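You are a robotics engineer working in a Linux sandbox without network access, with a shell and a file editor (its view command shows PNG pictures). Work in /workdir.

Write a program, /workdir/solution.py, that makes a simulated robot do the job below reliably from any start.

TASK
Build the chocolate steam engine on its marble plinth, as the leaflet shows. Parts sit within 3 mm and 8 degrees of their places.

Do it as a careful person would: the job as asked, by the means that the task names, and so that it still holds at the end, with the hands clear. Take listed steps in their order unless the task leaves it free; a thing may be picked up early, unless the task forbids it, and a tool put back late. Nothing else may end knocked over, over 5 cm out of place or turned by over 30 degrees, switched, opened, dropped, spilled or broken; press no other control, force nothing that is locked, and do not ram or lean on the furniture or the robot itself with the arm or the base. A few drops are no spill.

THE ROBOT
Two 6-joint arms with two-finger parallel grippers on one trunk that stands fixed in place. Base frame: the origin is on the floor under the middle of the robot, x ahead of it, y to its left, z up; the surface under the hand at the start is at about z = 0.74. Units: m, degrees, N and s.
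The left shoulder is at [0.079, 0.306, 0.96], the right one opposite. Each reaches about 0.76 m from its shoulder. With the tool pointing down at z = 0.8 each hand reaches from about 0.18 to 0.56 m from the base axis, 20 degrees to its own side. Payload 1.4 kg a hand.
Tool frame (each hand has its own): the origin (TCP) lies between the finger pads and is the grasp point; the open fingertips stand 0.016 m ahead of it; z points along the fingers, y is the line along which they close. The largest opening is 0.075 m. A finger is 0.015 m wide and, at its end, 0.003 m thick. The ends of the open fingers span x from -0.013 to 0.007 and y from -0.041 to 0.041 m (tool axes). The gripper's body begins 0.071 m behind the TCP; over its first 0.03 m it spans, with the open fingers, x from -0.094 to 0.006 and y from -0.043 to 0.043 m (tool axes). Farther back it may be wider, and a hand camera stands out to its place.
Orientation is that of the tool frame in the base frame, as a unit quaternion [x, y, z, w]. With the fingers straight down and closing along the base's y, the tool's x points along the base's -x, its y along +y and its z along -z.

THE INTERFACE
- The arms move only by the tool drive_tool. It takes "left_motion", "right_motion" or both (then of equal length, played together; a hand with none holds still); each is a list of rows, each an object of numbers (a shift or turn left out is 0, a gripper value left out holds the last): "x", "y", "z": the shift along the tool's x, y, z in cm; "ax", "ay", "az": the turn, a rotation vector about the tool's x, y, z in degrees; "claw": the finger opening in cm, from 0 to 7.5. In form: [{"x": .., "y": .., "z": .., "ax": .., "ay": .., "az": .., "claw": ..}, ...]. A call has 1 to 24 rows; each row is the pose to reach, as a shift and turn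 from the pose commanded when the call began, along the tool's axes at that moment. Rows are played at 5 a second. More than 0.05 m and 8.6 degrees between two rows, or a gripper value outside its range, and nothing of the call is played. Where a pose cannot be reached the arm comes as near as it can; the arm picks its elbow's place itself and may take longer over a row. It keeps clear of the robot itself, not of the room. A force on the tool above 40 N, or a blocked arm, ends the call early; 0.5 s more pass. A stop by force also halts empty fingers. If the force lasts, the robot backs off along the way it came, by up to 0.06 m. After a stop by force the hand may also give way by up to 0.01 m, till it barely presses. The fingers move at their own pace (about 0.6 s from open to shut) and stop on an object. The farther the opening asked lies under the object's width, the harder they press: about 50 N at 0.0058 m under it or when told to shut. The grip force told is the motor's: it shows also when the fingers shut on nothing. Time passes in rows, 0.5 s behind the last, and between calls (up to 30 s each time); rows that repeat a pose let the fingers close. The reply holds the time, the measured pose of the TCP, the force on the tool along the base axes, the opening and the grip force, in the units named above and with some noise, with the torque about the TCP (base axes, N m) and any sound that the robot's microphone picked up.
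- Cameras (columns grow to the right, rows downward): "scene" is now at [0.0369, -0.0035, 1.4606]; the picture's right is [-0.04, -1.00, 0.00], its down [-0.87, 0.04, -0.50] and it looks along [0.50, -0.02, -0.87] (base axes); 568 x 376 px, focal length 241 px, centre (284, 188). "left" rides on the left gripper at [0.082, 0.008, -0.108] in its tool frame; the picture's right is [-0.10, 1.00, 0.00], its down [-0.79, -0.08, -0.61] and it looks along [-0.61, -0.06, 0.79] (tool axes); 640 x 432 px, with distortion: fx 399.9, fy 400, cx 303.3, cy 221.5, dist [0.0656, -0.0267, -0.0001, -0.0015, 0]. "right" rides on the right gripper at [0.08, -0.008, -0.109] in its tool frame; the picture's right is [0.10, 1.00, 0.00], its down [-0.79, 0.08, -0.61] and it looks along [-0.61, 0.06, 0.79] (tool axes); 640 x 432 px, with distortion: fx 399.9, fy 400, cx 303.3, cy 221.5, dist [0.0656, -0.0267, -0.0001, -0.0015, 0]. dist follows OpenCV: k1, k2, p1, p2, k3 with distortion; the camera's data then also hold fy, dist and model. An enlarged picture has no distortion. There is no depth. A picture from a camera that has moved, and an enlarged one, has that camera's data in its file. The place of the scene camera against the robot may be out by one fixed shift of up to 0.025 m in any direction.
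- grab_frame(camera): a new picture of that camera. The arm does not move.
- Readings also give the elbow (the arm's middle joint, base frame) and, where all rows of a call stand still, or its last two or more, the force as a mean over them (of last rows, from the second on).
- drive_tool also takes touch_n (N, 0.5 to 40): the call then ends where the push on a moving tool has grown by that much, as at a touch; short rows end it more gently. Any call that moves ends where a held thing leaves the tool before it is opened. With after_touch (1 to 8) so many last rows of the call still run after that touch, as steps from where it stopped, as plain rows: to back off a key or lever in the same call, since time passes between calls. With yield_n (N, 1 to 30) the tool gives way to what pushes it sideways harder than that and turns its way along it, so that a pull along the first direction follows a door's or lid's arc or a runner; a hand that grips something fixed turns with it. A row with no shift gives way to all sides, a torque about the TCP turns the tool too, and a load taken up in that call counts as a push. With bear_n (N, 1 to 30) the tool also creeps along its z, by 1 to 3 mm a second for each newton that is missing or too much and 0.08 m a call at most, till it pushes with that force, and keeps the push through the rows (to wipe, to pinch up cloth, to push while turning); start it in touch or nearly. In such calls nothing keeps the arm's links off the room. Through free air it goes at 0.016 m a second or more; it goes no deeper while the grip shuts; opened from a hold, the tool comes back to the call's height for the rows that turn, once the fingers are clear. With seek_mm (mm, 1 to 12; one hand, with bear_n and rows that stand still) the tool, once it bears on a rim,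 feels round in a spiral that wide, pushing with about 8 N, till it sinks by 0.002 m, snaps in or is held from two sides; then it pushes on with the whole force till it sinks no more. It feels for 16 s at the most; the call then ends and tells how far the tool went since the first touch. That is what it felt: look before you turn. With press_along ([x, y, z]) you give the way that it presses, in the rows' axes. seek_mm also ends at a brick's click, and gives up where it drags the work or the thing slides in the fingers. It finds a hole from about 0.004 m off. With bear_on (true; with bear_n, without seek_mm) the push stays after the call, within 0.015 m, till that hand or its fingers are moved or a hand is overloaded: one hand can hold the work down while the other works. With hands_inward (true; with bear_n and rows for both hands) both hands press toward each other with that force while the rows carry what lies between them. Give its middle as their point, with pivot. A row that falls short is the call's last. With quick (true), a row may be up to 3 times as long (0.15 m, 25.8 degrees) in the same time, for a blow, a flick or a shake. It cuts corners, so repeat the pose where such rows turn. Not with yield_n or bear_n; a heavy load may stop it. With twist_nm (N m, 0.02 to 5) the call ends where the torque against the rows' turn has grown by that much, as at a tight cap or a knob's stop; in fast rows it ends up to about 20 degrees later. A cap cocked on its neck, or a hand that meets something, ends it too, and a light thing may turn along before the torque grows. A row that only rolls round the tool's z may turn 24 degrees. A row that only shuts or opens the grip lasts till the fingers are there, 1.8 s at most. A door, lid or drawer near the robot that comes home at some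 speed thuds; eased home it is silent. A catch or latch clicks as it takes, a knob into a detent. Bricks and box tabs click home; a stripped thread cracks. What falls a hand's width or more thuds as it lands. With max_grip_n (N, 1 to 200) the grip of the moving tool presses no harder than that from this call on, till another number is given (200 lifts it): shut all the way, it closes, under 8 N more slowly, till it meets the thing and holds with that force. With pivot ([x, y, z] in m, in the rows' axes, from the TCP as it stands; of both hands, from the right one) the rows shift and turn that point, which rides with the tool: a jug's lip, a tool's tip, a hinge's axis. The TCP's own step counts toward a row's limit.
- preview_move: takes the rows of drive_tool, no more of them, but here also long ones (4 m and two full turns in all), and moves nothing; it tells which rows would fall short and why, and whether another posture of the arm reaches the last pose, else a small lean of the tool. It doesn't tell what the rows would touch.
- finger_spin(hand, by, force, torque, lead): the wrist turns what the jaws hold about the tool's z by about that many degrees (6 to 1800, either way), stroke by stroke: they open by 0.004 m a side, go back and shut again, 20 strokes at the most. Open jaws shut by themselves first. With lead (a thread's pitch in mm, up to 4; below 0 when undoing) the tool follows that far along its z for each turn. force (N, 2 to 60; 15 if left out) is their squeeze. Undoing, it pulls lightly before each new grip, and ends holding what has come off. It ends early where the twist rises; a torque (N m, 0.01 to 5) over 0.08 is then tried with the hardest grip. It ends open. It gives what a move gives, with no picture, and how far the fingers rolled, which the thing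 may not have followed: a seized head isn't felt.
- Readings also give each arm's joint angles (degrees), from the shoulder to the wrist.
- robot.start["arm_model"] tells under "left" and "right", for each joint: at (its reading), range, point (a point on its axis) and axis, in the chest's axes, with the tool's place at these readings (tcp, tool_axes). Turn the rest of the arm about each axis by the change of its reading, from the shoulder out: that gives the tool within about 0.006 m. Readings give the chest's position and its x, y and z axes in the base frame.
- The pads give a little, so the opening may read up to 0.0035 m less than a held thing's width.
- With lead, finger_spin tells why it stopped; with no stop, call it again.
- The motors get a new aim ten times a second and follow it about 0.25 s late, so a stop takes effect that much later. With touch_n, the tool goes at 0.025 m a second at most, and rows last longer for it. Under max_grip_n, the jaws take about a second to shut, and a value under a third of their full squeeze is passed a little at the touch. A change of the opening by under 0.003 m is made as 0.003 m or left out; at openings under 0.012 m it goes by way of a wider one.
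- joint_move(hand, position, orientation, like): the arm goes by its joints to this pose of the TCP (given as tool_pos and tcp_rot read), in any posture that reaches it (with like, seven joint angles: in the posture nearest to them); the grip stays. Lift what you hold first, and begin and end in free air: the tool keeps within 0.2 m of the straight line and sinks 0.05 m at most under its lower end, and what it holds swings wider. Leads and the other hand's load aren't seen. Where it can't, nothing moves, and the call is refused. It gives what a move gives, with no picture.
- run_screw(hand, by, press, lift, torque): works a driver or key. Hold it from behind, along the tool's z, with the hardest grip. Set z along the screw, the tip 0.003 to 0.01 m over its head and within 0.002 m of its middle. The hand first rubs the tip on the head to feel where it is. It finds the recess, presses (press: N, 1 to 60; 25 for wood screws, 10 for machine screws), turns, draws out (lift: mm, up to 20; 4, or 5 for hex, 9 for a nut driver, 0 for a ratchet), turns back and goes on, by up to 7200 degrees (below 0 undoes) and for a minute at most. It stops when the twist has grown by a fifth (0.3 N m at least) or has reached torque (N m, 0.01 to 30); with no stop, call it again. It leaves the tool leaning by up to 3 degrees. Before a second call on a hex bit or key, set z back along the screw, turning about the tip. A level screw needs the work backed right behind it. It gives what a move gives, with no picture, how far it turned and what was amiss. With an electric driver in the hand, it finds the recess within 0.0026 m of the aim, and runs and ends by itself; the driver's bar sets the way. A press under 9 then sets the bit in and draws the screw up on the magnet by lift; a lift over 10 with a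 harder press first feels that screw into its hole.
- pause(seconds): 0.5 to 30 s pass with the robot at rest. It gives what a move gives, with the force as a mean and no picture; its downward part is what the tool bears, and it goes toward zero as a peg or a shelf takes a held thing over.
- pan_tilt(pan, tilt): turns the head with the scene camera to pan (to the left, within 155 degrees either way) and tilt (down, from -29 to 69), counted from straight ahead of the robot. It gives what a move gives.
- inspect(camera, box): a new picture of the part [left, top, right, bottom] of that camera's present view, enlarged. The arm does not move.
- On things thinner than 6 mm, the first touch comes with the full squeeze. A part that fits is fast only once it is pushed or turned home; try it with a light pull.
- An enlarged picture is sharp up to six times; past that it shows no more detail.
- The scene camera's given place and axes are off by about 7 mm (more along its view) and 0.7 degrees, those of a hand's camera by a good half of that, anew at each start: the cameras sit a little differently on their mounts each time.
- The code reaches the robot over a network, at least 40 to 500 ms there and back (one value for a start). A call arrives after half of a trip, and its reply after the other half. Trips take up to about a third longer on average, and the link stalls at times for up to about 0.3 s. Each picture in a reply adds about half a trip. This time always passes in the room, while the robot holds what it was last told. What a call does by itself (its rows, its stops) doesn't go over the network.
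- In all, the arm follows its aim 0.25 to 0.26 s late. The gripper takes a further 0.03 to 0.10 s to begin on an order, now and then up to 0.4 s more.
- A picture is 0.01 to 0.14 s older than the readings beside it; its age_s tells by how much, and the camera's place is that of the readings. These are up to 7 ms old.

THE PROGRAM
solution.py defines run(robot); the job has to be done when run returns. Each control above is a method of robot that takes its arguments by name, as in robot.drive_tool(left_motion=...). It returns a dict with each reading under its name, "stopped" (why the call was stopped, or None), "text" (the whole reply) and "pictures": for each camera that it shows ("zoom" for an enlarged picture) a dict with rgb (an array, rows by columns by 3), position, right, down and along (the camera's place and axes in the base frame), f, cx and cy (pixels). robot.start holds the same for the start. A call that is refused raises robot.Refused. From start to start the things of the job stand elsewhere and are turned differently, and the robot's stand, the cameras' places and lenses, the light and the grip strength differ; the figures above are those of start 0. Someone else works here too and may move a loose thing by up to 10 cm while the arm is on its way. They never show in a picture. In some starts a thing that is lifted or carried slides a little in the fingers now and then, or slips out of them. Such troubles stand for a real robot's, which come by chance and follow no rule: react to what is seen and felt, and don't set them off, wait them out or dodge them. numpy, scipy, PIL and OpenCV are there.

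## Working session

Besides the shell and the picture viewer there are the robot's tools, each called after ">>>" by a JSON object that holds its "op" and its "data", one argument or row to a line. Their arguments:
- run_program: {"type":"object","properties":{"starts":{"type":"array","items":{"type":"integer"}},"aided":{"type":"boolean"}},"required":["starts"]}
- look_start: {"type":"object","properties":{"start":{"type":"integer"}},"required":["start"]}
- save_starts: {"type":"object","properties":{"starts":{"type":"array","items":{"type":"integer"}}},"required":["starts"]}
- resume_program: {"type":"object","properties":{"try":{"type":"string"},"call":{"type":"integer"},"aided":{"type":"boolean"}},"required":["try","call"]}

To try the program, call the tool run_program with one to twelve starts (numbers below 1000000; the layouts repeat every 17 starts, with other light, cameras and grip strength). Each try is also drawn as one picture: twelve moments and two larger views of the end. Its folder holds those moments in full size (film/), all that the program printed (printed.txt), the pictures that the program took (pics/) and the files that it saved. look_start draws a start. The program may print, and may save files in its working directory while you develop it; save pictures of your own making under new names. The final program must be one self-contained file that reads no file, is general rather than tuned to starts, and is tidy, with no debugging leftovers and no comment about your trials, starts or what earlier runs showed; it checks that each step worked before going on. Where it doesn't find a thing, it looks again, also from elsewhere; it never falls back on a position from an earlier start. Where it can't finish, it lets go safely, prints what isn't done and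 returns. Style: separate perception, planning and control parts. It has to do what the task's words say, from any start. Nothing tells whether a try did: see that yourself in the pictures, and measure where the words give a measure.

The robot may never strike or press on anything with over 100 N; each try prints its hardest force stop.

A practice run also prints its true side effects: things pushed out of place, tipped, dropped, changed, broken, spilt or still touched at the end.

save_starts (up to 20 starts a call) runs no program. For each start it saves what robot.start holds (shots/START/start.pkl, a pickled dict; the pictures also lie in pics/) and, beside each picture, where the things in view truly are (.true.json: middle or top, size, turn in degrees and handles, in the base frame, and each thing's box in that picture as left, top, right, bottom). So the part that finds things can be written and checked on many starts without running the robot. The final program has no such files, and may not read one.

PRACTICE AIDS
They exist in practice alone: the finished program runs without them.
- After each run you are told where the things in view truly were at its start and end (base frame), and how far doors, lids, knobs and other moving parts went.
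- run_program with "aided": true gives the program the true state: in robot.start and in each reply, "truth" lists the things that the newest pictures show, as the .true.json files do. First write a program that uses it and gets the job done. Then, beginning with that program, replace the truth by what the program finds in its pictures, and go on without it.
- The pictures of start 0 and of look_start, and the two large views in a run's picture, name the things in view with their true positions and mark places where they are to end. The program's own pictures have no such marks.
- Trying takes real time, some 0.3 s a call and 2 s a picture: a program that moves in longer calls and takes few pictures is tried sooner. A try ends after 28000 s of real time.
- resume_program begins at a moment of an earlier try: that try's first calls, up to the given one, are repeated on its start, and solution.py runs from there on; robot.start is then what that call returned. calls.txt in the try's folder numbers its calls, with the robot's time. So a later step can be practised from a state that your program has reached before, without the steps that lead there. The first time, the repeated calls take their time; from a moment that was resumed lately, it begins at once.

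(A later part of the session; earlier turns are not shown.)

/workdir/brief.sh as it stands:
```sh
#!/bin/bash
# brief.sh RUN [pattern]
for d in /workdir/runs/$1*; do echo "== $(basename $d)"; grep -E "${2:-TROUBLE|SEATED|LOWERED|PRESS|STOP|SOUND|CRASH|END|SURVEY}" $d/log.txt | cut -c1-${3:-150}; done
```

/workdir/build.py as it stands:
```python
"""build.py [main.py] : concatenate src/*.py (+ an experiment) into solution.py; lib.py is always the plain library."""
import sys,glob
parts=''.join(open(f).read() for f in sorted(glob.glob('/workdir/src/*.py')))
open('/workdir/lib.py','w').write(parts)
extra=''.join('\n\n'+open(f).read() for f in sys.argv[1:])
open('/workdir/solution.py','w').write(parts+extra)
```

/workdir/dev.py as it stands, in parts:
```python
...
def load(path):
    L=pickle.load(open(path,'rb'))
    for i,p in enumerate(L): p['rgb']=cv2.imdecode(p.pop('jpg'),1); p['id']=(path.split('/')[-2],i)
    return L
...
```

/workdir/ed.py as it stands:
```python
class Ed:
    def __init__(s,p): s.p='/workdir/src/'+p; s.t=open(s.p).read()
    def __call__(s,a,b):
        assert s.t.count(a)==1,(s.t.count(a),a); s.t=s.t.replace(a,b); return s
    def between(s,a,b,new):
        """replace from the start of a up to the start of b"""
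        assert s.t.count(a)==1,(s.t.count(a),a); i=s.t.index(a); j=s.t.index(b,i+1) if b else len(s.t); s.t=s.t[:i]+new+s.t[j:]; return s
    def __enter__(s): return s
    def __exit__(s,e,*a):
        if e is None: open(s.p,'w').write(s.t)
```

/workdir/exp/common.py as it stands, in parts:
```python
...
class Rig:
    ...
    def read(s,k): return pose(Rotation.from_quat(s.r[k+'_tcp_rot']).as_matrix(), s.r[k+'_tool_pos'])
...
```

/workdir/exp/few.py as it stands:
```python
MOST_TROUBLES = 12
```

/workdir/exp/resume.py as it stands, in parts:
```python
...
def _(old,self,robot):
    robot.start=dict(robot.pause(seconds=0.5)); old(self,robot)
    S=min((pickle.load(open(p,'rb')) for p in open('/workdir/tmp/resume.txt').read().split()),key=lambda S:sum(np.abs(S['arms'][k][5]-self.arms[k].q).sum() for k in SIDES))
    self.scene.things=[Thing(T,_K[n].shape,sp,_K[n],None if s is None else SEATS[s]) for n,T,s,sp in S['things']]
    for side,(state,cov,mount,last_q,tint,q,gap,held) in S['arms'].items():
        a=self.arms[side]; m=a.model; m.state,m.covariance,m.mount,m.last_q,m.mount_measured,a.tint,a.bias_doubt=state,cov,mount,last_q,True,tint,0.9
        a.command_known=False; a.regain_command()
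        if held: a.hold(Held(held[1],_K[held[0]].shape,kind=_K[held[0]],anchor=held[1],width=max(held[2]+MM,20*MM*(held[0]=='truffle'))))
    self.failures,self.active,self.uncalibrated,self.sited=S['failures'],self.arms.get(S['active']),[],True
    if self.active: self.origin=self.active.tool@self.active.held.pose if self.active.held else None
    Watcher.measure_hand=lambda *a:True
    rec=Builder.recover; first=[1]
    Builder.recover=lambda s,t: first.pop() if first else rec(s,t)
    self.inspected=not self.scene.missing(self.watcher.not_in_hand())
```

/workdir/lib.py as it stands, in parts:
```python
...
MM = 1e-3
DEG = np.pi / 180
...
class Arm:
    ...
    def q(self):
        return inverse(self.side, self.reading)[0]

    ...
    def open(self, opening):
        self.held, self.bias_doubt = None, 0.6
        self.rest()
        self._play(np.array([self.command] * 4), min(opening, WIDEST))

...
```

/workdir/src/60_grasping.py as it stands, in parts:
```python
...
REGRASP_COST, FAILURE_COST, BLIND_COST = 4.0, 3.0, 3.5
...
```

>>> {"op": "resume_program", "data": {
  "try": "048_start106",
  "call": 980
}}

```text
start 106: the program ran to its end; ended at 1648 s after 80 calls; force stops 0; side effects: loco coal1 is still touched; picture: runs/057_start106/film.png
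truly, at the start (base frame, m): marble track plinth middle [0.641, 0.089, 0.774], turned 89.0 degrees; chocolate wheelset middle [0.499, 0.217, 0.757], turned 42.0 degrees; chocolate wheelset middle [0.537, 0.122, 0.757], turned -152.0 degrees; chocolate wheelset middle [0.328, 0.295, 0.757], turned -167.0 degrees; chocolate footplate middle [0.701, 0.398, 0.755], turned -15.0 degrees; chocolate boiler middle [0.35, 0.119, 0.768], turned -125.0 degrees; chocolate funnel middle [0.466, -0.253, 0.764], turned -95.0 degrees; steam dome middle [0.459, -0.152, 0.757], turned 118.0 degrees; sand dome middle [0.594, -0.092, 0.754], turned 176.0 degrees; chocolate lamp middle [0.418, -0.211, 0.75], turned 103.0 degrees; chocolate cab middle [0.514, -0.348, 0.774], turned 106.0 degrees; cab roof middle [0.66, 0.521, 0.755], turned 147.0 degrees; coal bunker middle [0.739, -0.251, 0.755], turned 114.0 degrees; coal truffle middle [0.499, 0.178, 0.752], turned -170.0 degrees; coal truffle middle [0.549, -0.253, 0.758], turned 42.0 degrees; parts board middle [0.591, 0.405, 0.745], turned -87.0 degrees
truly, at the end (base frame, m): marble track plinth middle [0.62, 0.068, 0.774], turned 64.0 degrees; chocolate wheelset middle [0.644, 0.119, 0.782], turned 64.0 degrees; chocolate wheelset middle [0.596, 0.018, 0.782], turned -115.0 degrees; chocolate wheelset middle [0.616, 0.061, 0.782], turned -115.0 degrees; chocolate footplate middle [0.618, 0.064, 0.81], turned 64.0 degrees; chocolate boiler middle [0.604, 0.037, 0.838], turned 64.0 degrees; chocolate funnel middle [0.59, 0.009, 0.876], turned -76.0 degrees; steam dome middle [0.603, 0.035, 0.869], turned 130.0 degrees; sand dome middle [0.616, 0.062, 0.866], turned 151.0 degrees; chocolate cab middle [0.637, 0.102, 0.838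], turned -116.0 degrees; cab roof middle [0.66, 0.521, 0.755], turned 147.0 degrees; coal bunker middle [0.654, 0.138, 0.822], turned -116.0 degrees; coal truffle middle [0.645, 0.144, 0.835], turned 43.0 degrees; coal truffle middle [0.548, -0.254, 0.792], turned 42.0 degrees; parts board middle [0.588, -0.22, 0.743], turned -85.0 degrees
Traceback (most recent call last):
  File "solution.py", line 3241, in run
    try: _run(robot)
         ~~~~^^^^^^^
  File "solution.py", line 3117, in run
    Builder(robot).build()
    ~~~~~~~~~~~~~~~~~~~~^^
  File "solution.py", line 3106, in build
    self.advance()
    ~~~~~~~~~~~~^^
  File "solution.py", line 3316, in _limited
    if _CNT[0]>STEPS_LEFT: raise SystemExit
                           ^^^^^^^^^^^^^^^^
SystemExit
```

```bash
cd /workdir; cut -c1-230 runs/057_start106/log.txt | head -40; grep -A3 "FROM gap" runs/057_start106/log.txt | cut -c1-100
```

```text
[   2] PLAN truffle in hand -> l cost 3.3/0 w20 seat11 (643,149,853) 30v yaw-72 0s
[   3] cmd q [-27.3 29.3 108.1 43.8 10.8 11.6] 44.2 got [-27.4 29.5 108.1 43.9 10.9 11.9] robot [27.4 29.4 0. 108.1 43.9 100.9 -11.9] d [-0.6 0.5 -0.9] bias [0. 0. 0. 0. 0. 0.] F [-0. -0. -0.]
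[   4] cmd q [-6.2 28.2 100. 39.4 -19.9 -87.7] 30.3 got [-6.3 28.4 100.5 39. -19.7 -87.8] robot [6.3 28.5 0. 100.3 39.2 70.3 87.8] d [-2.1 -0.2 -4.] bias [-1.4 0.5 -1. 0.2 0.3 0.] F [-2. 1. -0.]
[   5] cmd q [-4.9 68.4 26.7 68.2 -26.1 -115.] 3.0 got [-4.8 68.5 27. 68.1 -26.6 -114.8] robot [4.8 68. 0. 27.8 67.6 63.4 114.9] d [-0.8 -0.2 -1.4] bias [-1. 0.3 -0.6 0.2 0.3 -0.1] F [-5. 0. -1.]
[   6] travel l q=[-5 68 27 68 -26 -115] miss [2.2 0.5 4.2] 0.7
[   9] look1 d=4.0mm 0.2deg sup 0.85  held 0.85/82 [-0.3 -0.2 0.2 -1.2 1.3 -0.7]
[   9] NARROW [2. 0. 0.] 27 9
[  10] cmd q [-5.3 70.1 26.4 65.8 -24. -113.8] 3.1 got [-5.2 70.4 26.9 65.9 -23.9 -113.9] robot [5.2 70.5 0. 26.6 66.1 66.1 113.8] d [-1.6 1.6 -5.9] bias [-0.3 0.5 0.7 0.2 0. -0.] F [7. -0. 0.]
[  11] line miss [1.4 -1.1 6.9] 0.8 F=[2. -0. -1.]
[  12] cmd q [-5.2 69.2 26.8 65.8 -24.4 -114.2] 3.3 got [-5.2 69.4 27.5 65.7 -24.2 -114.] robot [5.2 69.2 0. 28. 65.4 65.8 114.1] d [-1.9 1.6 -6.1] bias [-0.1 0.2 2.4 0.1 -0.1 -0.] F [2. 0. 0.]
[  13] cmd q [-5.3 70. 26.3 65.7 -24.3 -114.1] 3.1 got [-5.2 69.5 27.5 65.2 -24.2 -114.1] robot [5.2 69.3 0. 28. 64.9 65.8 114.1] d [-0.6 1.6 -1.2] bias [0.3 0. 2.4 0.1 -0.2 -0.] F [2. 0. 0.]
[  14] cmd q [-5.3 70. 26.2 66.1 -24.3 -114.1] 3.0 got [-5.2 68.5 28.3 64.9 -24. -114.2] robot [5.2 68.6 0. 28.1 65. 65.9 114.2] d [0.2 1.2 4.2] bias [0.2 -0.2 2.4 0. -0.2 -0.] F [-6. 1. -1.]
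[  15] settle False n=4 to [-0.8 -0.2 -6.8] 0.7
[  18] look2 d=0.6mm 0.1deg sup 0.84  held 0.81/80 [0. -0.2 -0. -0.1 -0.9 -0.]
[  19] cmd q [-5.2 67.8 29.5 63.9 -24.4 -114.2] 3.8 got [-5.2 68. 29.9 63.9 -24.3 -114.3] robot [5.2 68.1 0. 29.7 64.1 65.7 114.3] d [-1.3 0.4 -4.7] bias [0.1 -0.2 0.7 0. 0. -0.] F [3. 0. 0.]
[  19] line miss [0.9 0.1 0.3] 0.3 F=[3. 0. 0.]
[  20] cmd q [-5.2 67.5 31.1 62.7 -24.5 -114.1] 3.9 got [-5.2 68.1 30.6 63.4 -24.2 -114.2] robot [5.2 67.7 0. 31.3 62.9 65.7 114.3] d [-1.4 0.8 -4.9] bias [0.1 -0.2 0.7 0. 0. -0.] F [2. -1. 0.]
[  20] line miss [1.1 -0.5 0.7] 0.5 F=[2. -1. 0.]
[  21] cmd q [-5.1 67.2 32.4 61.6 -24.8 -114.2] 3.8 got [-5.1 66.8 33.6 60.8 -24.6 -114.3] robot [5.1 67. 0. 33.3 61.1 65.5 114.3] d [-0. 1.3 -2.2] bias [0.1 -0.2 0.7 0. 0. -0.] F [8. 0. -0.]
[  21] line miss [-0.7 -0.7 -2.1] 0.4 F=[8. 0. -0.]
[  22] cmd q [-5.2 67.7 33.7 60.6 -24.8 -114.] 4.0 got [-5.1 67.4 34.3 60.1 -24.8 -114.] robot [5.1 67.6 0. 34. 60.3 65.2 114.] d [0. 0.8 0.2] bias [0.1 -0.2 0.7 0. 0. -0.] F [1. -0. -0.]
[  22] line miss [0.6 0.3 2.5] 0.2 F=[1. -0. -0.]
[  23] cmd q [-5.1 67. 34.8 59.6 -24.8 -114.3] 3.7 got [-5.1 67.2 34.4 59.8 -24.8 -114.1] robot [5.1 67.4 0. 34. 60.1 65.2 114.] d [-0.1 -0.1 0.1] bias [0.1 -0.2 0.7 0. 0. -0.] F [-2. 0. 0.]
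[  23] line miss [-0.7 0.2 -3.1] 0.3 F=[-2. 0. 0.]
[  24] cmd q [-5.1 67.1 35.8 58.7 -25.1 -114.3] 3.7 got [-5.1 67.3 36. 58.7 -24.9 -114.4] robot [5.1 67.4 0. 35.9 58.8 65. 114.4] d [-0.9 0.4 -3.5] bias [0.1 -0.2 0.7 0. 0. -0.] F [1. 0. 0.]
[  24] line miss [0.5 -0.2 1.7] 0.4 F=[1. 0. 0.]
[  25] cmd q [-5. 67. 36.7 57.8 -25.3 -114.] 4.0 got [-5. 67.3 36.2 58.4 -25.3 -113.8] robot [5. 67.3 0. 36.3 58.4 64.7 113.8] d [-0.8 0.8 -1.4] bias [0.1 -0.2 0.7 0. 0. -0.] F [2. 1. -1.]
[  25] line miss [0.5 -0.3 -1.8] 0.3 F=[2. 1. -1.]
[  26] cmd q [-5.2 65.7 39.1 56.6 -24.9 -114.4] 3.6 got [-5.1 65.6 40. 56.2 -25.1 -114.2] robot [5.1 65.4 0. 40.3 56. 64.9 114.2] d [-1.7 0.2 -3.7] bias [0.1 -0.2 0.7 0. 0. -0.] F [3. -1. 0.]
[  27] cmd q [-5. 66.4 38.5 57. -25.1 -114.2] 3.8 got [-5. 65.9 39.2 56.7 -25.1 -114.1] robot [5. 65.7 0. 39.5 56.5 64.9 114.2] d [-0.6 -0.4 2.3] bias [0.3 -0. 0.7 0. 0. -0.] F [-1. 1. 0.]
[  27] settle True n=2 to [0.2 -0.3 -1.] 0.1
[  30] look3 d=3.6mm 0.2deg sup 0.79  held 0.30/41 [-0.2 0. -0.1 0.1 0.4 0.]
[  31] cmd q [-5.1 64.2 41.9 55.4 -24.4 -114.7] 3.3 got [-5.1 64.9 41.8 55.8 -24.5 -114.6] robot [5.1 65. 0. 41.7 56. 65.4 114.5] d [-2.3 0. -6.8] bias [0.4 -0.1 0.4 0. 0. -0.] F [3. -0. 1.]
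[  32] cmd q [-5. 64.1 42. 55.3 -24.6 -114.6] 3.4 got [-5. 63.8 43.5 54.4 -24.6 -114.6] robot [5. 64. 0. 43.2 54.7 65.4 114.5] d [-2. 0.1 -4.9] bias [0.7 -0.1 1.3 0. -0.1 -0.] F [2. 1. -1.]
[  32] settle True n=2 to [0.5 -0.2 0.3] 0.2
[  35] look4 d=0.3mm 0.1deg sup 0.81  held 0.62/79 [0.1 0.2 0. 0.2 -0.4 0.1]
[  36] cmd q [-4.8 65.1 43.5 53.5 -25.3 -114.7] 3.3 got [-4.8 64.8 43.5 53.9 -25.3 -114.3] robot [4.8 64.8 0. 43.5 53.8 64.7 114.5] d [-0.8 0.3 3.1] bias [0.8 -0.1 1.3 0. -0.1 -0.] F [-2. -0. -0.]
[  36] line miss [0.3 -0.7 -1.2] 0.3 F=[-2. -0. -0.]
[  39] look5 d=0.7mm 0.1deg sup 0.83  held 0.00/0 [-0. -0. 0. 0. 0. 0.]
[  39] LOWERED True [-0. -0.1 1.1] 0.2
[  72] FROM gap 30.2
[  73] cmd q [12.8 63. 58.5 60.5 -6.3 -93.] 25.0 got [12.9 63. 58.5 60.5 -6.3 -93.] robot [12.9 63.1
[  74] cmd q [12.8 63. 58.5 60.5 -6.3 -93.] 25.0 got [12.8 63. 58.5 60.5 -6.3 -93.2] robot [12.9 63.
[  75] CLOSE gap 18.1 F 4.2 moved [-0.2 -0.1 0.1]
```

```bash
cd /workdir && python3 - <<'E'
exec(open('/workdir/ed.py').read())
with Ed('60_grasping.py') as R:
    R("""        cost += BLIND_COST * np.minimum(1 - sight / (6 * MM), 1)
""","""        cost += BLIND_COST * np.minimum(1 - sight / (6 * MM), 1)
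        if self.seat:
            cost += np.maximum((STEADY_ELBOW - q[..., 2].min(0)) / (4.5 * DEG), 0) ** 2
""")
with Ed('20_kinematics.py') as R:
    R("BENDING = np","STEADY_ELBOW = 36 * DEG  # any straighter, and fine moves get jerky\nBENDING = np")
import pickle
S=pickle.load(open('runs/048_start107/state0932.pkl','rb')); S['things']=[t for t in S['things'] if t[0]!='roof']
pickle.dump(S,open('tmp/s107.pkl','wb'))
E
sed 's/first=\[1\]/first=[]/' exp/resume.py > exp/resume_rec.py; echo /workdir/tmp/s107.pkl > tmp/resume.txt; python3 build.py exp/dbg.py exp/resume_rec.py exp/few.py
```

```text
(no output)
```

>>> {"op": "resume_program", "data": {
  "try": "048_start107",
  "call": 932
}}

```text
start 107: the program ran to its end; ended at 1631 s after 204 calls; force stops 0; side effects: none; picture: runs/058_start107/film.png
truly, at the start (base frame, m): marble track plinth middle [0.497, -0.054, 0.774], turned -92.0 degrees; chocolate wheelset middle [0.337, 0.015, 0.757], turned -161.0 degrees; chocolate wheelset middle [0.417, 0.128, 0.76], turned -81.0 degrees; chocolate wheelset middle [0.36, 0.334, 0.763], turned -173.0 degrees; chocolate footplate middle [0.607, 0.436, 0.754], turned -8.0 degrees; chocolate boiler middle [0.639, 0.309, 0.772], turned 146.0 degrees; chocolate funnel middle [0.401, -0.391, 0.764], turned 41.0 degrees; steam dome middle [0.385, -0.052, 0.751], turned 143.0 degrees; sand dome middle [0.459, -0.256, 0.754], turned 17.0 degrees; chocolate lamp middle [0.528, -0.268, 0.756], turned -126.0 degrees; chocolate cab middle [0.637, -0.141, 0.768], turned -92.0 degrees; cab roof middle [0.613, 0.044, 0.749], turned -8.0 degrees; coal bunker middle [0.596, -0.353, 0.758], turned 33.0 degrees; coal truffle middle [0.54,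 -0.471, 0.758], turned -77.0 degrees; coal truffle middle [0.549, -0.525, 0.758], turned 173.0 degrees; parts board middle [0.469, -0.381, 0.743], turned -108.0 degrees
truly, at the end (base frame, m): marble track plinth middle [0.497, -0.054, 0.774], turned -92.0 degrees; chocolate wheelset middle [0.495, -0.11, 0.782], turned -92.0 degrees; chocolate wheelset middle [0.499, 0.001, 0.782], turned -93.0 degrees; chocolate wheelset middle [0.498, -0.047, 0.782], turned 87.0 degrees; chocolate footplate middle [0.497, -0.049, 0.81], turned -92.0 degrees; chocolate boiler middle [0.498, -0.019, 0.838], turned -92.0 degrees; chocolate funnel middle [0.5, 0.012, 0.876], turned 39.0 degrees; steam dome middle [0.499, -0.017, 0.869], turned -114.0 degrees; sand dome middle [0.498, -0.046, 0.866], turned 45.0 degrees; chocolate lamp middle [0.5, 0.039, 0.82], turned 83.0 degrees; chocolate cab middle [0.496, -0.092, 0.838], turned -92.0 degrees; cab roof middle [0.495, -0.092, 0.869], turned 88.0 degrees; coal bunker middle [0.494, -0.132, 0.822], turned 88.0 degrees; coal truffle middle [0.482, -0.13, 0.835], turned 118.0 degrees; coal truffle middle [0.506, -0.132, 0.835], turned -9.0 degrees
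The engine is built.
```

```bash
cd /workdir; cut -c1-170 runs/058_start107/log.txt | grep -v "travel\|settle\|line miss" | head -70
```

```text
[  11] ENGINE moved 8.2
[  11] FORGOT []
[  11] SURVEY1 missing ['roof']
[  11] INSPECT
[  16] look2 d=7.4mm 0.3deg sup 0.73 foot:0.54/142 cab:0.07/140 truf:0.31/85 
[  19] look3 d=0.1mm 0.0deg sup 0.91 truf:0.42/85 truf:0.40/32 
[  19] verdict cab 0.0 (0.84, 13) False False
[  19] verdict lamp 0.0 (0.0, 0) False False
[  19] verdict truffle 0.1 (0.43, 86) False False
[  19] verdict truffle 0.1 (0.4, 31) False False
[  24] look4 d=2.6mm 0.1deg sup 0.82 boar:0.00/145 
[  24] verdict lamp 0.0 (0.0, 0) False False
[  24] verdict truffle 0.0 (0.56, 14) False False
[  24] verdict truffle 0.0 (0.0, 0) False False
[  29] look5 d=1.8mm 0.1deg sup 0.92 truf:0.53/36 
[  29] verdict lamp 0.0 (0.0, 0) False False
[  29] verdict truffle 0.1 (0.54, 35) False False
[  29] verdict truffle 0.0 (0.44, 19) False False
[  32] look6 d=0.2mm 0.0deg sup 0.89 truf:0.44/36 
[  32] verdict lamp 0.0 (0.0, 0) False False
[  36] look7 d=1.3mm 0.1deg sup 0.89  
[  36] SEATED True lamp [0.3 -0.1 -0.] 0.0
[  39] look8 d=0.1mm 0.0deg sup 0.91  
[  39] verdict truffle 0.0 (1.0, 6) False False
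[  44] look9 d=2.2mm 0.3deg sup 0.89 truf:0.52/87 
[  44] verdict truffle 0.1 (0.42, 65) False False
[  48] look10 d=0.8mm 0.1deg sup 0.88  
[  48] verdict truffle 0.3319912513946445 (0.61, 57) [-0.9 -0.2 -0.] 0
[  53] look11 d=1.4mm 0.2deg sup 0.91  
[  53] verdict truffle 0.28399736949210896 (0.61, 59) [-1. 0.4 0.1] 0
[  53] SEATED True truffle [-1. 0.4 0.1] 0.1
[  56] look12 d=0.0mm 0.0deg sup 0.90  
[  56] verdict truffle 0.43219156091431554 (0.64, 67) [-0.4 0.7 0.1] 0
[  61] look13 d=1.1mm 0.2deg sup 0.84 truf:0.51/70 
[  61] verdict truffle 0.973318305898332 (0.84, 80) [-0.1 0.7 0.] 0
[  61] SEATED True truffle [-0.1 0.7 0.] 0.1
[  61] PLAN roof (501,-85,863) 1^ yaw88 -> r cost 1.3/0 w48 seat13 (500,-85,881) 15v yaw178 from (499,-86,884) 14v yaw178 0s
[  65] look14 d=1.2mm 0.2deg sup 0.87  
[  69] look15 d=1.0mm 0.2deg sup 0.86 truf:0.26/77 truf:0.41/78 
[  74] look16 d=1.5mm 0.1deg sup 0.88 truf:0.26/34 
[  78] look17 d=1.5mm 0.1deg sup 0.94  
[  78] identified roof [1.7 1. -2.5] 1.3 views 4
[  82] look18 d=0.6mm 0.2deg sup 0.90  
[  86] look19 d=1.0mm 0.2deg sup 0.91  
[  90] look20 d=0.3mm 0.0deg sup 0.90 boar:0.55/57 
[  93] CLOSE gap 47.1 F 12.7 moved [0.1 0.5 0.1]
[  97] look21 d=0.6mm 0.1deg sup 0.87  held 0.94/288 [0.1 0. 0. 0.6 -0.4 0.]
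[  97] PLAN roof in hand -> r cost 0.9/0 w48 seat13 (501,-85,881) 15v yaw178 0s
[ 101] look22 d=0.9mm 0.1deg sup 0.88  held 0.95/289 [0. -0. -0. 0. -0. -0.]
[ 105] look23 d=0.4mm 0.1deg sup 0.89  held 1.00/288 [-0. -0. -0. 0. 0.1 0.]
[ 108] PRESS -2.5 went [-1.3 0.4 0.2] F=[-2. -1. 1.]
[ 112] look24 d=0.8mm 0.1deg sup 0.88  held 0.99/289 [0.1 -0. -0. -0. -0.4 -0.]
[ 112] LOWERED False [-0.4 1.4 7.4] 0.9
[ 118] look25 d=1.3mm 0.1deg sup 0.89  held 0.99/288 [-0. 0. -0. -0. 0. 0.]
[ 122] look26 d=0.4mm 0.0deg sup 0.89  held 0.99/289 [0. 0. 0. 0.1 0. 0.]
[ 125] PRESS -2.5 went [0.3 -0.4 -0.4] F=[-1. -1. 2.]
[ 129] look27 d=0.7mm 0.1deg sup 0.88  held 0.94/289 [0.1 0. -0.2 0.1 -1.4 -0.1]
[ 129] LOWERED False [0.3 3.3 6.9] 2.6
[ 134] look28 d=0.8mm 0.1deg sup 0.88 boar:0.52/49 held 0.99/289 [-0. 0. -0. -0. -0.1 0.]
[ 137] PRESS -2.5 went [-0.1 0.2 -0.2] F=[-1. -0. 2.]
[ 141] look29 d=0.5mm 0.1deg sup 0.89 boar:0.46/48 held 0.99/289 [0. 0. -0.1 0.1 -0.9 -0.1]
[ 141] LOWERED False [-0.3 1.8 7.3] 1.9
[ 146] look30 d=0.3mm 0.1deg sup 0.88  held 0.99/289 [0. 0. 0. -0.1 -0.1 0.]
[ 150] look31 d=0.5mm 0.1deg sup 0.89 boar:0.49/58 held 1.00/289 [-0.2 -0. -0. 0.1 1.1 -0.]
[ 150] LOWERED True [0.5 -0.1 1.9] 1.0
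[ 152] OPEN 59.1 gap 59.2 moved [-0.1 0.1 0.3]
[ 156] look32 d=0.9mm 0.1deg sup 0.88  
[ 156] SEATED True roof [0.5 -0.3 0.3] 0.4
[ 156] INSPECT
[ 160] look33 d=1.0mm 0.1deg sup 0.89 truf:0.27/84 truf:0.40/49 
```

```bash
cd /workdir && python3 build.py exp/dbg.py
```

```text
(no output)
```

>>> {"op": "run_program", "data": {
  "starts": [110,111,112,113,114,115,116,117]
}}

```text
start 110: the program ran to its end; ended at 1301 s after 1006 calls; force stops 0; side effects: none; picture: runs/059_start110/film.png
truly, at the start (base frame, m): marble track plinth middle [0.376, 0.22, 0.774], turned -4.0 degrees; chocolate wheelset middle [0.63, 0.294, 0.757], turned -79.0 degrees; chocolate wheelset middle [0.616, 0.449, 0.763], turned -149.0 degrees; chocolate wheelset middle [0.41, 0.507, 0.757], turned -132.0 degrees; chocolate footplate middle [0.595, 0.638, 0.754], turned 74.0 degrees; chocolate boiler middle [0.712, 0.552, 0.774], turned 70.0 degrees; chocolate funnel middle [0.327, 0.071, 0.758], turned -144.0 degrees; steam dome middle [0.511, 0.044, 0.757], turned -34.0 degrees; sand dome middle [0.661, 0.271, 0.748], turned -131.0 degrees; chocolate lamp middle [0.651, -0.051, 0.756], turned 62.0 degrees; chocolate cab middle [0.578, 0.206, 0.768], turned -74.0 degrees; cab roof middle [0.463, 0.373, 0.749], turned 0.0 degrees; coal bunker middle [0.519, -0.308, 0.752], turned 135.0 degrees; coal truffle middle [0.485, -0.028, 0.758], turned 25.0 degrees; coal truffle middle [0.514, 0.092, 0.758], turned -179.0 degrees; parts board middle [0.592, -0.026, 0.743], turned -92.0 degrees
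truly, at the end (base frame, m): marble track plinth middle [0.376, 0.22, 0.774], turned -4.0 degrees; chocolate wheelset middle [0.32, 0.224, 0.782], turned 176.0 degrees; chocolate wheelset middle [0.433, 0.216, 0.782], turned 176.0 degrees; chocolate wheelset middle [0.367, 0.22, 0.782], turned 176.0 degrees; chocolate footplate middle [0.373, 0.22, 0.81], turned -5.0 degrees; chocolate boiler middle [0.344, 0.223, 0.838], turned -5.0 degrees; chocolate funnel middle [0.312, 0.225, 0.876], turned 46.0 degrees; steam dome middle [0.341, 0.224, 0.869], turned -114.0 degrees; sand dome middle [0.371, 0.221, 0.866], turned -136.0 degrees; chocolate lamp middle [0.283, 0.227, 0.82], turned -33.0 degrees; chocolate cab middle [0.415, 0.216, 0.838], turned -5.0 degrees; cab roof middle [0.415, 0.217, 0.869], turned -5.0 degrees; coal bunker middle [0.455, 0.214, 0.822], turned -4.0 degrees; coal truffle middle [0.452, 0.203, 0.835], turned -99.0 degrees; coal truffle middle [0.455, 0.226, 0.835], turned 88.0 degrees
The engine is built.

start 111: the program ran to its end; ended at 2284 s after 1465 calls; force stops 0; side effects: none; picture: runs/059_start111/film.png
truly, at the start (base frame, m): marble track plinth middle [0.393, 0.166, 0.774], turned 6.0 degrees; chocolate wheelset middle [0.737, 0.466, 0.757], turned 117.0 degrees; chocolate wheelset middle [0.422, 0.483, 0.763], turned -5.0 degrees; chocolate wheelset middle [0.404, 0.321, 0.76], turned -90.0 degrees; chocolate footplate middle [0.534, 0.437, 0.755], turned -83.0 degrees; chocolate boiler middle [0.581, 0.136, 0.768], turned 93.0 degrees; chocolate funnel middle [0.47, -0.275, 0.764], turned 60.0 degrees; steam dome middle [0.728, -0.137, 0.751], turned 49.0 degrees; sand dome middle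 [0.372, -0.216, 0.751], turned 23.0 degrees; chocolate lamp middle [0.451, -0.027, 0.75], turned -164.0 degrees; chocolate cab middle [0.472, 0.04, 0.768], turned 39.0 degrees; cab roof middle [0.638, 0.452, 0.755], turned -78.0 degrees; coal bunker middle [0.453, -0.123, 0.758], turned -175.0 degrees; coal truffle middle [0.552, -0.005, 0.752], turned 85.0 degrees; coal truffle middle [0.442, -0.344, 0.758], turned -95.0 degrees; parts board middle [0.535, 0.433, 0.745], turned -83.0 degrees
truly, at the end (base frame, m): marble track plinth middle [0.393, 0.166, 0.774], turned 6.0 degrees; chocolate wheelset middle [0.386, 0.165, 0.782], turned -174.0 degrees; chocolate wheelset middle [0.448, 0.172, 0.782], turned 6.0 degrees; chocolate wheelset middle [0.337, 0.161, 0.782], turned 6.0 degrees; chocolate footplate middle [0.388, 0.165, 0.81], turned 7.0 degrees; chocolate boiler middle [0.359, 0.162, 0.838], turned 6.0 degrees; chocolate funnel middle [0.328, 0.159, 0.876], turned 81.0 degrees; steam dome middle [0.358, 0.162, 0.869], turned -143.0 degrees; sand dome middle [0.386, 0.165, 0.866], turned 24.0 degrees; chocolate lamp middle [0.3, 0.156, 0.82], turned -8.0 degrees; chocolate cab middle [0.43, 0.17, 0.838], turned -173.0 degrees; cab roof middle [0.43, 0.169, 0.869], turned -173.0 degrees; coal bunker middle [0.471, 0.175, 0.822], turned -173.0 degrees; coal truffle middle [0.471, 0.186, 0.835], turned -42.0 degrees; coal truffle middle [0.473, 0.162, 0.835], turned -133.0 degrees
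Trouble: the engine is not where it was.
Trouble: the truffle doesn't sit in its place.
Trouble: there is no way to take the truffle to its place.
Trouble: the truffle is out of reach.
Trouble: the truffle is out of reach.
Trouble: the truffle is out of reach.
Trouble: there is no way to take the truffle to its place.
Trouble: the truffle is out of reach.
Trouble: the truffle is out of reach.
Trouble: the truffle is not where it was.
The engine is built.

start 112: the program ran to its end; ended at 2064 s after 1130 calls; force stops 0; side effects: none; picture: runs/059_start112/film.png
truly, at the start (base frame, m): marble track plinth middle [0.482, 0.037, 0.774], turned -93.0 degrees; chocolate wheelset middle [0.37, 0.12, 0.757], turned 48.0 degrees; chocolate wheelset middle [0.519, 0.424, 0.763], turned 0.0 degrees; chocolate wheelset middle [0.28, 0.4, 0.757], turned 148.0 degrees; chocolate footplate middle [0.634, 0.207, 0.755], turned 86.0 degrees; chocolate boiler middle [0.742, 0.397, 0.768], turned -53.0 degrees; chocolate funnel middle [0.476, -0.438, 0.751], turned -167.0 degrees; steam dome middle [0.27, -0.232, 0.751], turned -17.0 degrees; sand dome middle [0.354, -0.159, 0.748], turned 162.0 degrees; chocolate lamp middle [0.638, -0.099, 0.75], turned -14.0 degrees; chocolate cab middle [0.812, -0.222, 0.768], turned 149.0 degrees; cab roof middle [0.336, 0.513, 0.749], turned -173.0 degrees; coal bunker middle [0.622, -0.02, 0.752], turned 108.0 degrees; coal truffle middle [0.506, -0.258, 0.758], turned 139.0 degrees; coal truffle middle [0.599, -0.241, 0.758], turned 107.0 degrees; parts board middle [0.52, -0.284, 0.743], turned -88.0 degrees
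truly, at the end (base frame, m): marble track plinth middle [0.482, 0.037, 0.774], turned -93.0 degrees; chocolate wheelset middle [0.479, -0.019, 0.782], turned 88.0 degrees; chocolate wheelset middle [0.485, 0.093, 0.782], turned 87.0 degrees; chocolate wheelset middle [0.483, 0.045, 0.782], turned -92.0 degrees; chocolate footplate middle [0.482, 0.041, 0.81], turned -93.0 degrees; chocolate boiler middle [0.483, 0.071, 0.838], turned -92.0 degrees; chocolate funnel middle [0.484, 0.103, 0.876], turned -37.0 degrees; steam dome middle [0.483, 0.073, 0.869], turned -19.0 degrees; sand dome middle [0.481, 0.044, 0.866], turned -139.0 degrees; chocolate lamp middle [0.485, 0.131, 0.82], turned 104.0 degrees; chocolate cab middle [0.48, -0.002, 0.838], turned -93.0 degrees; cab roof middle [0.481, -0.003, 0.869], turned 87.0 degrees; coal bunker middle [0.478, -0.042, 0.822], turned 87.0 degrees; coal truffle middle [0.467, -0.041, 0.835], turned 65.0 degrees; coal truffle middle [0.49, -0.043, 0.835], turned 133.0 degrees
Trouble: the fingers have not closed squarely on the cab.
Trouble: the cab has slipped out of the fingers.
The engine is built.

start 113: the program ran to its end; ended at 1193 s after 903 calls; force stops 0; side effects: none; picture: runs/059_start113/film.png
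truly, at the start (base frame, m): marble track plinth middle [0.399, 0.14, 0.774], turned -121.0 degrees; chocolate wheelset middle [0.309, 0.476, 0.757], turned -120.0 degrees; chocolate wheelset middle [0.633, 0.227, 0.757], turned 157.0 degrees; chocolate footplate middle [0.533, 0.436, 0.755], turned -91.0 degrees; chocolate boiler middle [0.688, 0.514, 0.772], turned 157.0 degrees; chocolate funnel middle [0.47, -0.151, 0.764], turned -169.0 degrees; sand dome middle [0.335, -0.13, 0.748], turned -164.0 degrees; chocolate lamp middle [0.345, -0.054, 0.75], turned 158.0 degrees; chocolate cab middle [0.54, -0.129, 0.774], turned -102.0 degrees; coal bunker middle [0.406, -0.198, 0.758], turned -88.0 degrees; coal truffle middle [0.382, -0.079, 0.749], turned 83.0 degrees; coal truffle middle [0.585, 0.042, 0.752], turned 55.0 degrees; parts board middle [0.53, -0.145, 0.743], turned -90.0 degrees; parts board middle [0.533, 0.432, 0.745], turned -91.0 degrees
truly, at the end (base frame, m): marble track plinth middle [0.399, 0.14, 0.774], turned -121.0 degrees; chocolate wheelset middle [0.403, 0.147, 0.782], turned -122.0 degrees; chocolate wheelset middle [0.37, 0.093, 0.782], turned -121.0 degrees; chocolate wheelset middle [0.428, 0.189, 0.782], turned 59.0 degrees; chocolate footplate middle [0.402, 0.144, 0.81], turned -121.0 degrees; chocolate boiler middle [0.417, 0.17, 0.838], turned -121.0 degrees; chocolate funnel middle [0.433, 0.197, 0.876], turned -156.0 degrees; steam dome middle [0.418, 0.172, 0.869], turned 66.0 degrees; sand dome middle [0.403, 0.146, 0.866], turned -152.0 degrees; chocolate lamp middle [0.447, 0.22, 0.82], turned -172.0 degrees; chocolate cab middle [0.38, 0.108, 0.838], turned -122.0 degrees; cab roof middle [0.379, 0.108, 0.869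], turned -122.0 degrees; coal bunker middle [0.359, 0.073, 0.822], turned 59.0 degrees; coal truffle middle [0.368, 0.066, 0.835], turned 47.0 degrees; coal truffle middle [0.349, 0.079, 0.835], turned 52.0 degrees
The engine is built.

start 114: the program ran to its end; ended at 1060 s after 809 calls; force stops 0; side effects: none; picture: runs/059_start114/film.png
truly, at the start (base frame, m): marble track plinth middle [0.355, 0.141, 0.774], turned -96.0 degrees; chocolate wheelset middle [0.466, 0.627, 0.757], turned -146.0 degrees; chocolate wheelset middle [0.632, 0.316, 0.76], turned -151.0 degrees; chocolate wheelset middle [0.393, 0.577, 0.76], turned 94.0 degrees; chocolate footplate middle [0.662, 0.477, 0.755], turned 11.0 degrees; chocolate boiler middle [0.334, 0.351, 0.768], turned -122.0 degrees; chocolate funnel middle [0.525, -0.05, 0.764], turned -123.0 degrees; steam dome middle [0.403, -0.106, 0.757], turned -87.0 degrees; sand dome middle [0.461, -0.031, 0.749], turned 176.0 degrees; chocolate lamp middle [0.506, -0.204, 0.756], turned 0.0 degrees; chocolate cab middle [0.511, 0.092, 0.768], turned 52.0 degrees; cab roof middle [0.608, 0.167, 0.749], turned 112.0 degrees; coal bunker middle [0.522, -0.284, 0.758], turned -89.0 degrees; coal truffle middle [0.643, -0.253, 0.752], turned -86.0 degrees; coal truffle middle [0.353, -0.269, 0.758], turned -37.0 degrees; parts board middle [0.462, -0.185, 0.743], turned -88.0 degrees
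truly, at the end (base frame, m): marble track plinth middle [0.355, 0.141, 0.774], turned -96.0 degrees; chocolate wheelset middle [0.356, 0.149, 0.782], turned -96.0 degrees; chocolate wheelset middle [0.36, 0.198, 0.782], turned 85.0 degrees; chocolate wheelset middle [0.349, 0.087, 0.782], turned -96.0 degrees; chocolate footplate middle [0.356, 0.146, 0.81], turned -95.0 degrees; chocolate boiler middle [0.359, 0.176, 0.838], turned -96.0 degrees; chocolate funnel middle [0.362, 0.208, 0.876], turned -97.0 degrees; steam dome middle [0.36, 0.178, 0.869], turned 148.0 degrees; sand dome middle [0.356, 0.15, 0.866], turned 130.0 degrees; chocolate cab middle [0.352, 0.103, 0.838], turned -95.0 degrees; cab roof middle [0.352, 0.103, 0.869], turned 85.0 degrees; coal bunker middle [0.348, 0.064, 0.822], turned -95.0 degrees; coal truffle middle [0.36, 0.062, 0.835], turned 105.0 degrees; coal truffle middle [0.335, 0.065, 0.835], turned 19.0 degrees
The engine is built.

start 115: the program ran to its end; ended at 1640 s after 1012 calls; force stops 0; side effects: none; picture: runs/059_start115/film.png
truly, at the start (base frame, m): marble track plinth middle [0.382, 0.053, 0.774], turned -4.0 degrees; chocolate wheelset middle [0.362, 0.506, 0.757], turned 59.0 degrees; chocolate wheelset middle [0.521, 0.217, 0.76], turned -29.0 degrees; chocolate wheelset middle [0.721, 0.374, 0.757], turned -65.0 degrees; chocolate footplate middle [0.295, 0.272, 0.749], turned 80.0 degrees; chocolate boiler middle [0.536, 0.395, 0.774], turned -21.0 degrees; chocolate funnel middle [0.509, -0.272, 0.764], turned 129.0 degrees; steam dome middle [0.646, 0.047, 0.751], turned -159.0 degrees; sand dome middle [0.493, -0.38, 0.754], turned -51.0 degrees; chocolate lamp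 middle [0.473, -0.165, 0.756], turned -4.0 degrees; chocolate cab middle [0.398, -0.323, 0.774], turned -44.0 degrees; cab roof middle [0.61, 0.133, 0.749], turned -71.0 degrees; coal bunker middle [0.65, -0.415, 0.755], turned -31.0 degrees; coal truffle middle [0.428, -0.374, 0.758], turned 143.0 degrees; coal truffle middle [0.72, -0.191, 0.752], turned -31.0 degrees; parts board middle [0.5, -0.288, 0.743], turned -76.0 degrees
truly, at the end (base frame, m): marble track plinth middle [0.382, 0.053, 0.774], turned -4.0 degrees; chocolate wheelset middle [0.438, 0.049, 0.782], turned -4.0 degrees; chocolate wheelset middle [0.326, 0.056, 0.782], turned -4.0 degrees; chocolate wheelset middle [0.374, 0.053, 0.782], turned -4.0 degrees; chocolate footplate middle [0.379, 0.052, 0.81], turned -4.0 degrees; chocolate boiler middle [0.349, 0.055, 0.838], turned -4.0 degrees; chocolate funnel middle [0.318, 0.057, 0.876], turned 33.0 degrees; steam dome middle [0.347, 0.054, 0.869], turned 166.0 degrees; sand dome middle [0.376, 0.053, 0.866], turned -145.0 degrees; chocolate lamp middle [0.29, 0.058, 0.82], turned 37.0 degrees; chocolate cab middle [0.421, 0.049, 0.838], turned -4.0 degrees; cab roof middle [0.422, 0.048, 0.869], turned -4.0 degrees; coal bunker middle [0.462, 0.047, 0.822], turned -4.0 degrees; coal truffle middle [0.463, 0.06, 0.835], turned -49.0 degrees
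The engine is built.

start 116: the program ran to its end; ended at 1308 s after 1003 calls; force stops 0; side effects: none; picture: runs/059_start116/film.png
truly, at the start (base frame, m): marble track plinth middle [0.49, 0.15, 0.774], turned -90.0 degrees; chocolate wheelset middle [0.289, 0.426, 0.757], turned 137.0 degrees; chocolate wheelset middle [0.64, 0.168, 0.757], turned -150.0 degrees; chocolate wheelset middle [0.37, 0.101, 0.757], turned -87.0 degrees; chocolate footplate middle [0.527, 0.435, 0.755], turned -89.0 degrees; chocolate boiler middle [0.464, 0.623, 0.768], turned -159.0 degrees; chocolate funnel middle [0.574, 0.007, 0.758], turned 88.0 degrees; steam dome middle [0.403, 0.196, 0.751], turned 133.0 degrees; sand dome middle [0.387, -0.225, 0.748], turned -16.0 degrees; chocolate cab middle [0.471, -0.269, 0.774], turned -11.0 degrees; cab roof middle [0.75, 0.398, 0.749], turned 84.0 degrees; coal bunker middle [0.466, -0.031, 0.758], turned 126.0 degrees; coal truffle middle [0.302, -0.047, 0.752], turned 100.0 degrees; coal truffle middle [0.426, -0.173, 0.758], turned 98.0 degrees; parts board middle [0.545, -0.147, 0.743], turned -88.0 degrees; parts board middle [0.528, 0.431, 0.745], turned -89.0 degrees
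truly, at the end (base frame, m): marble track plinth middle [0.49, 0.15, 0.774], turned -90.0 degrees; chocolate wheelset middle [0.491, 0.093, 0.782], turned -90.0 degrees; chocolate wheelset middle [0.49, 0.158, 0.782], turned 90.0 degrees; chocolate wheelset middle [0.489, 0.205, 0.782], turned 90.0 degrees; chocolate footplate middle [0.49, 0.154, 0.81], turned -90.0 degrees; chocolate boiler middle [0.489, 0.185, 0.838], turned -90.0 degrees; chocolate funnel middle [0.489, 0.216, 0.876], turned 89.0 degrees; steam dome middle [0.489, 0.187, 0.869], turned 133.0 degrees; sand dome middle [0.489, 0.157, 0.866], turned 44.0 degrees; chocolate cab middle [0.49, 0.112, 0.838], turned -91.0 degrees; cab roof middle [0.49, 0.112, 0.869], turned 89.0 degrees; coal bunker middle [0.489, 0.072, 0.822], turned 90.0 degrees; coal truffle middle [0.501, 0.073, 0.835], turned -52.0 degrees; coal truffle middle [0.478, 0.072, 0.835], turned 152.0 degrees
The engine is built.

start 117: the program ran to its end; ended at 1467 s after 942 calls; force stops 0; side effects: none; picture: runs/059_start117/film.png
truly, at the start (base frame, m): marble track plinth middle [0.534, -0.046, 0.774], turned -94.0 degrees; chocolate wheelset middle [0.295, 0.271, 0.757], turned -57.0 degrees; chocolate wheelset middle [0.334, -0.004, 0.757], turned -12.0 degrees; chocolate footplate middle [0.543, 0.263, 0.755], turned -89.0 degrees; chocolate boiler middle [0.64, -0.024, 0.768], turned -84.0 degrees; chocolate funnel middle [0.37, -0.354, 0.758], turned 1.0 degrees; steam dome middle [0.672, -0.198, 0.754], turned -142.0 degrees; chocolate lamp middle [0.594, -0.422, 0.756], turned 158.0 degrees; chocolate cab middle [0.488, -0.29, 0.774], turned -94.0 degrees; cab roof middle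 [0.345, 0.14, 0.749], turned -41.0 degrees; coal bunker middle [0.479, -0.492, 0.756], turned -154.0 degrees; coal truffle middle [0.451, -0.23, 0.758], turned -166.0 degrees; parts board middle [0.561, -0.343, 0.743], turned -90.0 degrees; parts board middle [0.543, 0.259, 0.745], turned -89.0 degrees
truly, at the end (base frame, m): marble track plinth middle [0.534, -0.046, 0.774], turned -94.0 degrees; chocolate wheelset middle [0.538, 0.01, 0.782], turned 86.0 degrees; chocolate wheelset middle [0.529, -0.102, 0.782], turned -94.0 degrees; chocolate wheelset middle [0.535, -0.038, 0.782], turned -94.0 degrees; chocolate footplate middle [0.534, -0.041, 0.81], turned -94.0 degrees; chocolate boiler middle [0.536, -0.012, 0.838], turned -94.0 degrees; chocolate funnel middle [0.538, 0.02, 0.876], turned 27.0 degrees; steam dome middle [0.536, -0.009, 0.869], turned -121.0 degrees; sand dome middle [0.534, -0.038, 0.866], turned -45.0 degrees; chocolate lamp middle [0.54, 0.047, 0.82], turned 67.0 degrees; chocolate cab middle [0.531, -0.084, 0.838], turned 86.0 degrees; cab roof middle [0.532, -0.085, 0.869], turned -94.0 degrees; coal bunker middle [0.529, -0.124, 0.822], turned -93.0 degrees; coal truffle middle [0.542, -0.126, 0.835], turned -124.0 degrees; coal truffle middle [0.516, -0.123, 0.835], turned 119.0 degrees
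The engine is built.
```

```bash
cd /workdir; ls runs/059_start111 | grep -v "^look\|^state"; ./brief.sh 059 "TROUBLE|CRASH|STOP|SOUND|END|SLIDE|GAPCH|DRIFTS|LOOKINTO" 140; grep -h -A1 "FROM gap" runs/059*/log.txt | grep -v "^--" | sed 's/^\[ *[0-9]*\] //' | cut -c1-22 | paste - - | tr '\n' ';'
```

```text
calls.txt
film
film.png
log.txt
pics
printed.txt
solution.py
== 059_start110
[1006] DRIFTS whe 0.8 whe 1.0 whe 0.5 foo 0.8 boi 2.2 bun 0.7 cab 0.6 lam 0.6 fun 1.4 ste 2.0 san 2.3 tru 0.5 tru 0.9 roo 0.4
[1006] END open [] cpu 210
== 059_start111
[  36] TROUBLE the engine is not where it was
[ 894] SLIDE truffle left cost 5.9 w20+10 (479,195,852) 0v yaw-128
[1001] TROUBLE the truffle doesn't sit in its place
[1052] TROUBLE there is no way to take the truffle to its place
[1101] TROUBLE the truffle is out of reach
[1145] TROUBLE the truffle is out of reach
[1189] TROUBLE the truffle is out of reach
[1265] TROUBLE there is no way to take the truffle to its place
[1285] SLIDE bunker left cost 10.2 w53+10 (492,183,843) 0v yaw-173
[1329] TROUBLE the truffle is out of reach
[1373] TROUBLE the truffle is out of reach
[1410] TROUBLE the truffle is not where it was
[1457] LOOKINTO truffle True
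[1465] DRIFTS whe 0.5 whe 1.0 whe 0.7 foo 0.4 boi 0.7 bun 0.7 cab 1.3 lam 0.7 fun 1.0 ste 0.8 san 0.5 tru 0.9 tru 1.3 roo 1.9
[1465] END open [] cpu 485
== 059_start112
[ 438] TROUBLE the fingers have not closed squarely on the cab
[ 492] GAPCHANGE drive_tool 49.3 23.4 0.1
[ 492] STOP stopped in row 7 (right hand): the held thing left the tool; the commanded pose is now the measured one []
[ 492] TROUBLE the cab has slipped out of the fingers
[ 887] SLIDE truffle right cost 7.3 w20+10 (462,-41,851) 5v yaw102
[ 993] SLIDE truffle left cost 13.2 w20+10 (455,-42,850) 25v yaw27
[1130] DRIFTS whe 0.2 whe 0.4 whe 0.7 foo 0.6 boi 1.3 bun 0.8 cab 0.9 lam 1.0 fun 1.3 ste 1.0 san 1.3 tru 0.8 tru 1.2 roo 1.4
[1130] END open [] cpu 183
== 059_start113
[ 805] SLIDE truffle left cost 8.0 w20+10 (367,72,852) 5v yaw103
[ 903] DRIFTS whe 1.1 whe 0.7 whe 0.8 foo 0.4 boi 0.2 bun 0.9 cab 0.8 lam 0.9 fun 0.4 ste 0.9 san 0.3 tru 1.6 tru 1.3 roo 0.6
[ 903] END open [] cpu 134
== 059_start114
[ 809] DRIFTS whe 0.7 whe 1.0 whe 0.7 foo 0.5 boi 0.7 bun 1.4 cab 1.0 lam 1.0 fun 1.6 ste 1.2 san 1.6 tru 1.0 tru 0.7 roo 0.9
[ 809] END open [] cpu 107
== 059_start115
[ 652] SLIDE steam dome right cost 2.1 w23+10 (357,57,879) 10v yaw131
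[ 894] SLIDE truffle left cost 8.4 w20+10 (472,64,852) 5v yaw-139
[1012] DRIFTS whe 0.8 whe 0.5 whe 0.8 foo 1.0 boi 1.4 bun 1.2 cab 1.2 lam 0.8 fun 1.3 ste 1.1 san 1.1 tru 1.6 tru 1.8 roo 1.8
[1012] END open [] cpu 151
== 059_start116
[ 875] SLIDE truffle left cost 8.9 w20+10 (480,64,852) 5v yaw45
[1003] DRIFTS whe 1.2 whe 0.2 whe 0.8 foo 0.0 boi 1.2 bun 1.9 cab 0.3 lam 0.6 fun 1.2 ste 1.6 san 1.2 tru 2.3 tru 1.2 roo 0.9
[1003] END open [] cpu 145
== 059_start117
[ 784] SLIDE truffle right cost 11.5 w20+5 (537,-137,851) 5v yaw86
[ 829] SLIDE steam dome right cost 4.7 w23+10 (530,-24,877) 35v yaw-108
[ 942] DRIFTS whe 0.8 whe 0.7 whe 1.4 foo 0.7 boi 1.1 bun 0.3 cab 0.4 lam 1.3 fun 1.2 ste 1.3 san 0.8 tru 2.1 tru 0.9 roo 1.2
[ 942] END open [] cpu 138
FROM gap 30.0	CLOSE gap 18.6 F 2.6 m;FROM gap 30.5	CLOSE gap 18.1 F 3.6 m;FROM gap 30.4	CLOSE gap 18.2 F 4.0 m;FROM gap 30.6	CLOSE gap 18.9 F 1.8 m;FROM gap 30.2	CLOSE gap 18.6 F 2.5 m;FROM gap 30.6	CLOSE gap 18.3 F 3.7 m;FROM gap 30.1	CLOSE gap 17.8 F 4.3 m;FROM gap 29.7	CLOSE gap 19.9 F 0.0 m;FROM gap 24.8	CLOSE gap 18.5 F 2.9 m;FROM gap 30.4	CLOSE gap 18.2 F 4.6 m;FROM gap 30.1	CLOSE gap 17.8 F 3.4 m;FROM gap 30.0	CLOSE gap 18.4 F 2.0 m;FROM gap 30.0	CLOSE gap 18.1 F 4.3 m;FROM gap 30.6	CLOSE gap 18.8 F 1.7 m;FROM gap 29.9	CLOSE gap 17.7 F 4.8 m;FROM gap 30.7	CLOSE gap 19.1 F 0.9 m;FROM gap 30.3	CLOSE gap 18.6 F 2.3 m;FROM gap 30.6	CLOSE gap 18.3 F 3.7 m;FROM gap 30.6	CLOSE gap 18.3 F 4.5 m;FROM gap 30.3	CLOSE gap 18.0 F 4.3 m;FROM gap 30.1	CLOSE gap 18.7 F 2.2 m;FROM gap 30.1	CLOSE gap 18.5 F 1.6 m;FROM gap 30.6	CLOSE gap 18.7 F 0.5 m;FROM gap 23.8	CLOSE gap 18.3 F 2.4 m;FROM gap 30.3	CLOSE gap 18.5 F 1.3 m;FROM gap 30.5	CLOSE gap 18.2 F 4.3 m;FROM gap 24.2	CLOSE gap 18.7 F 2.7 m;
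```

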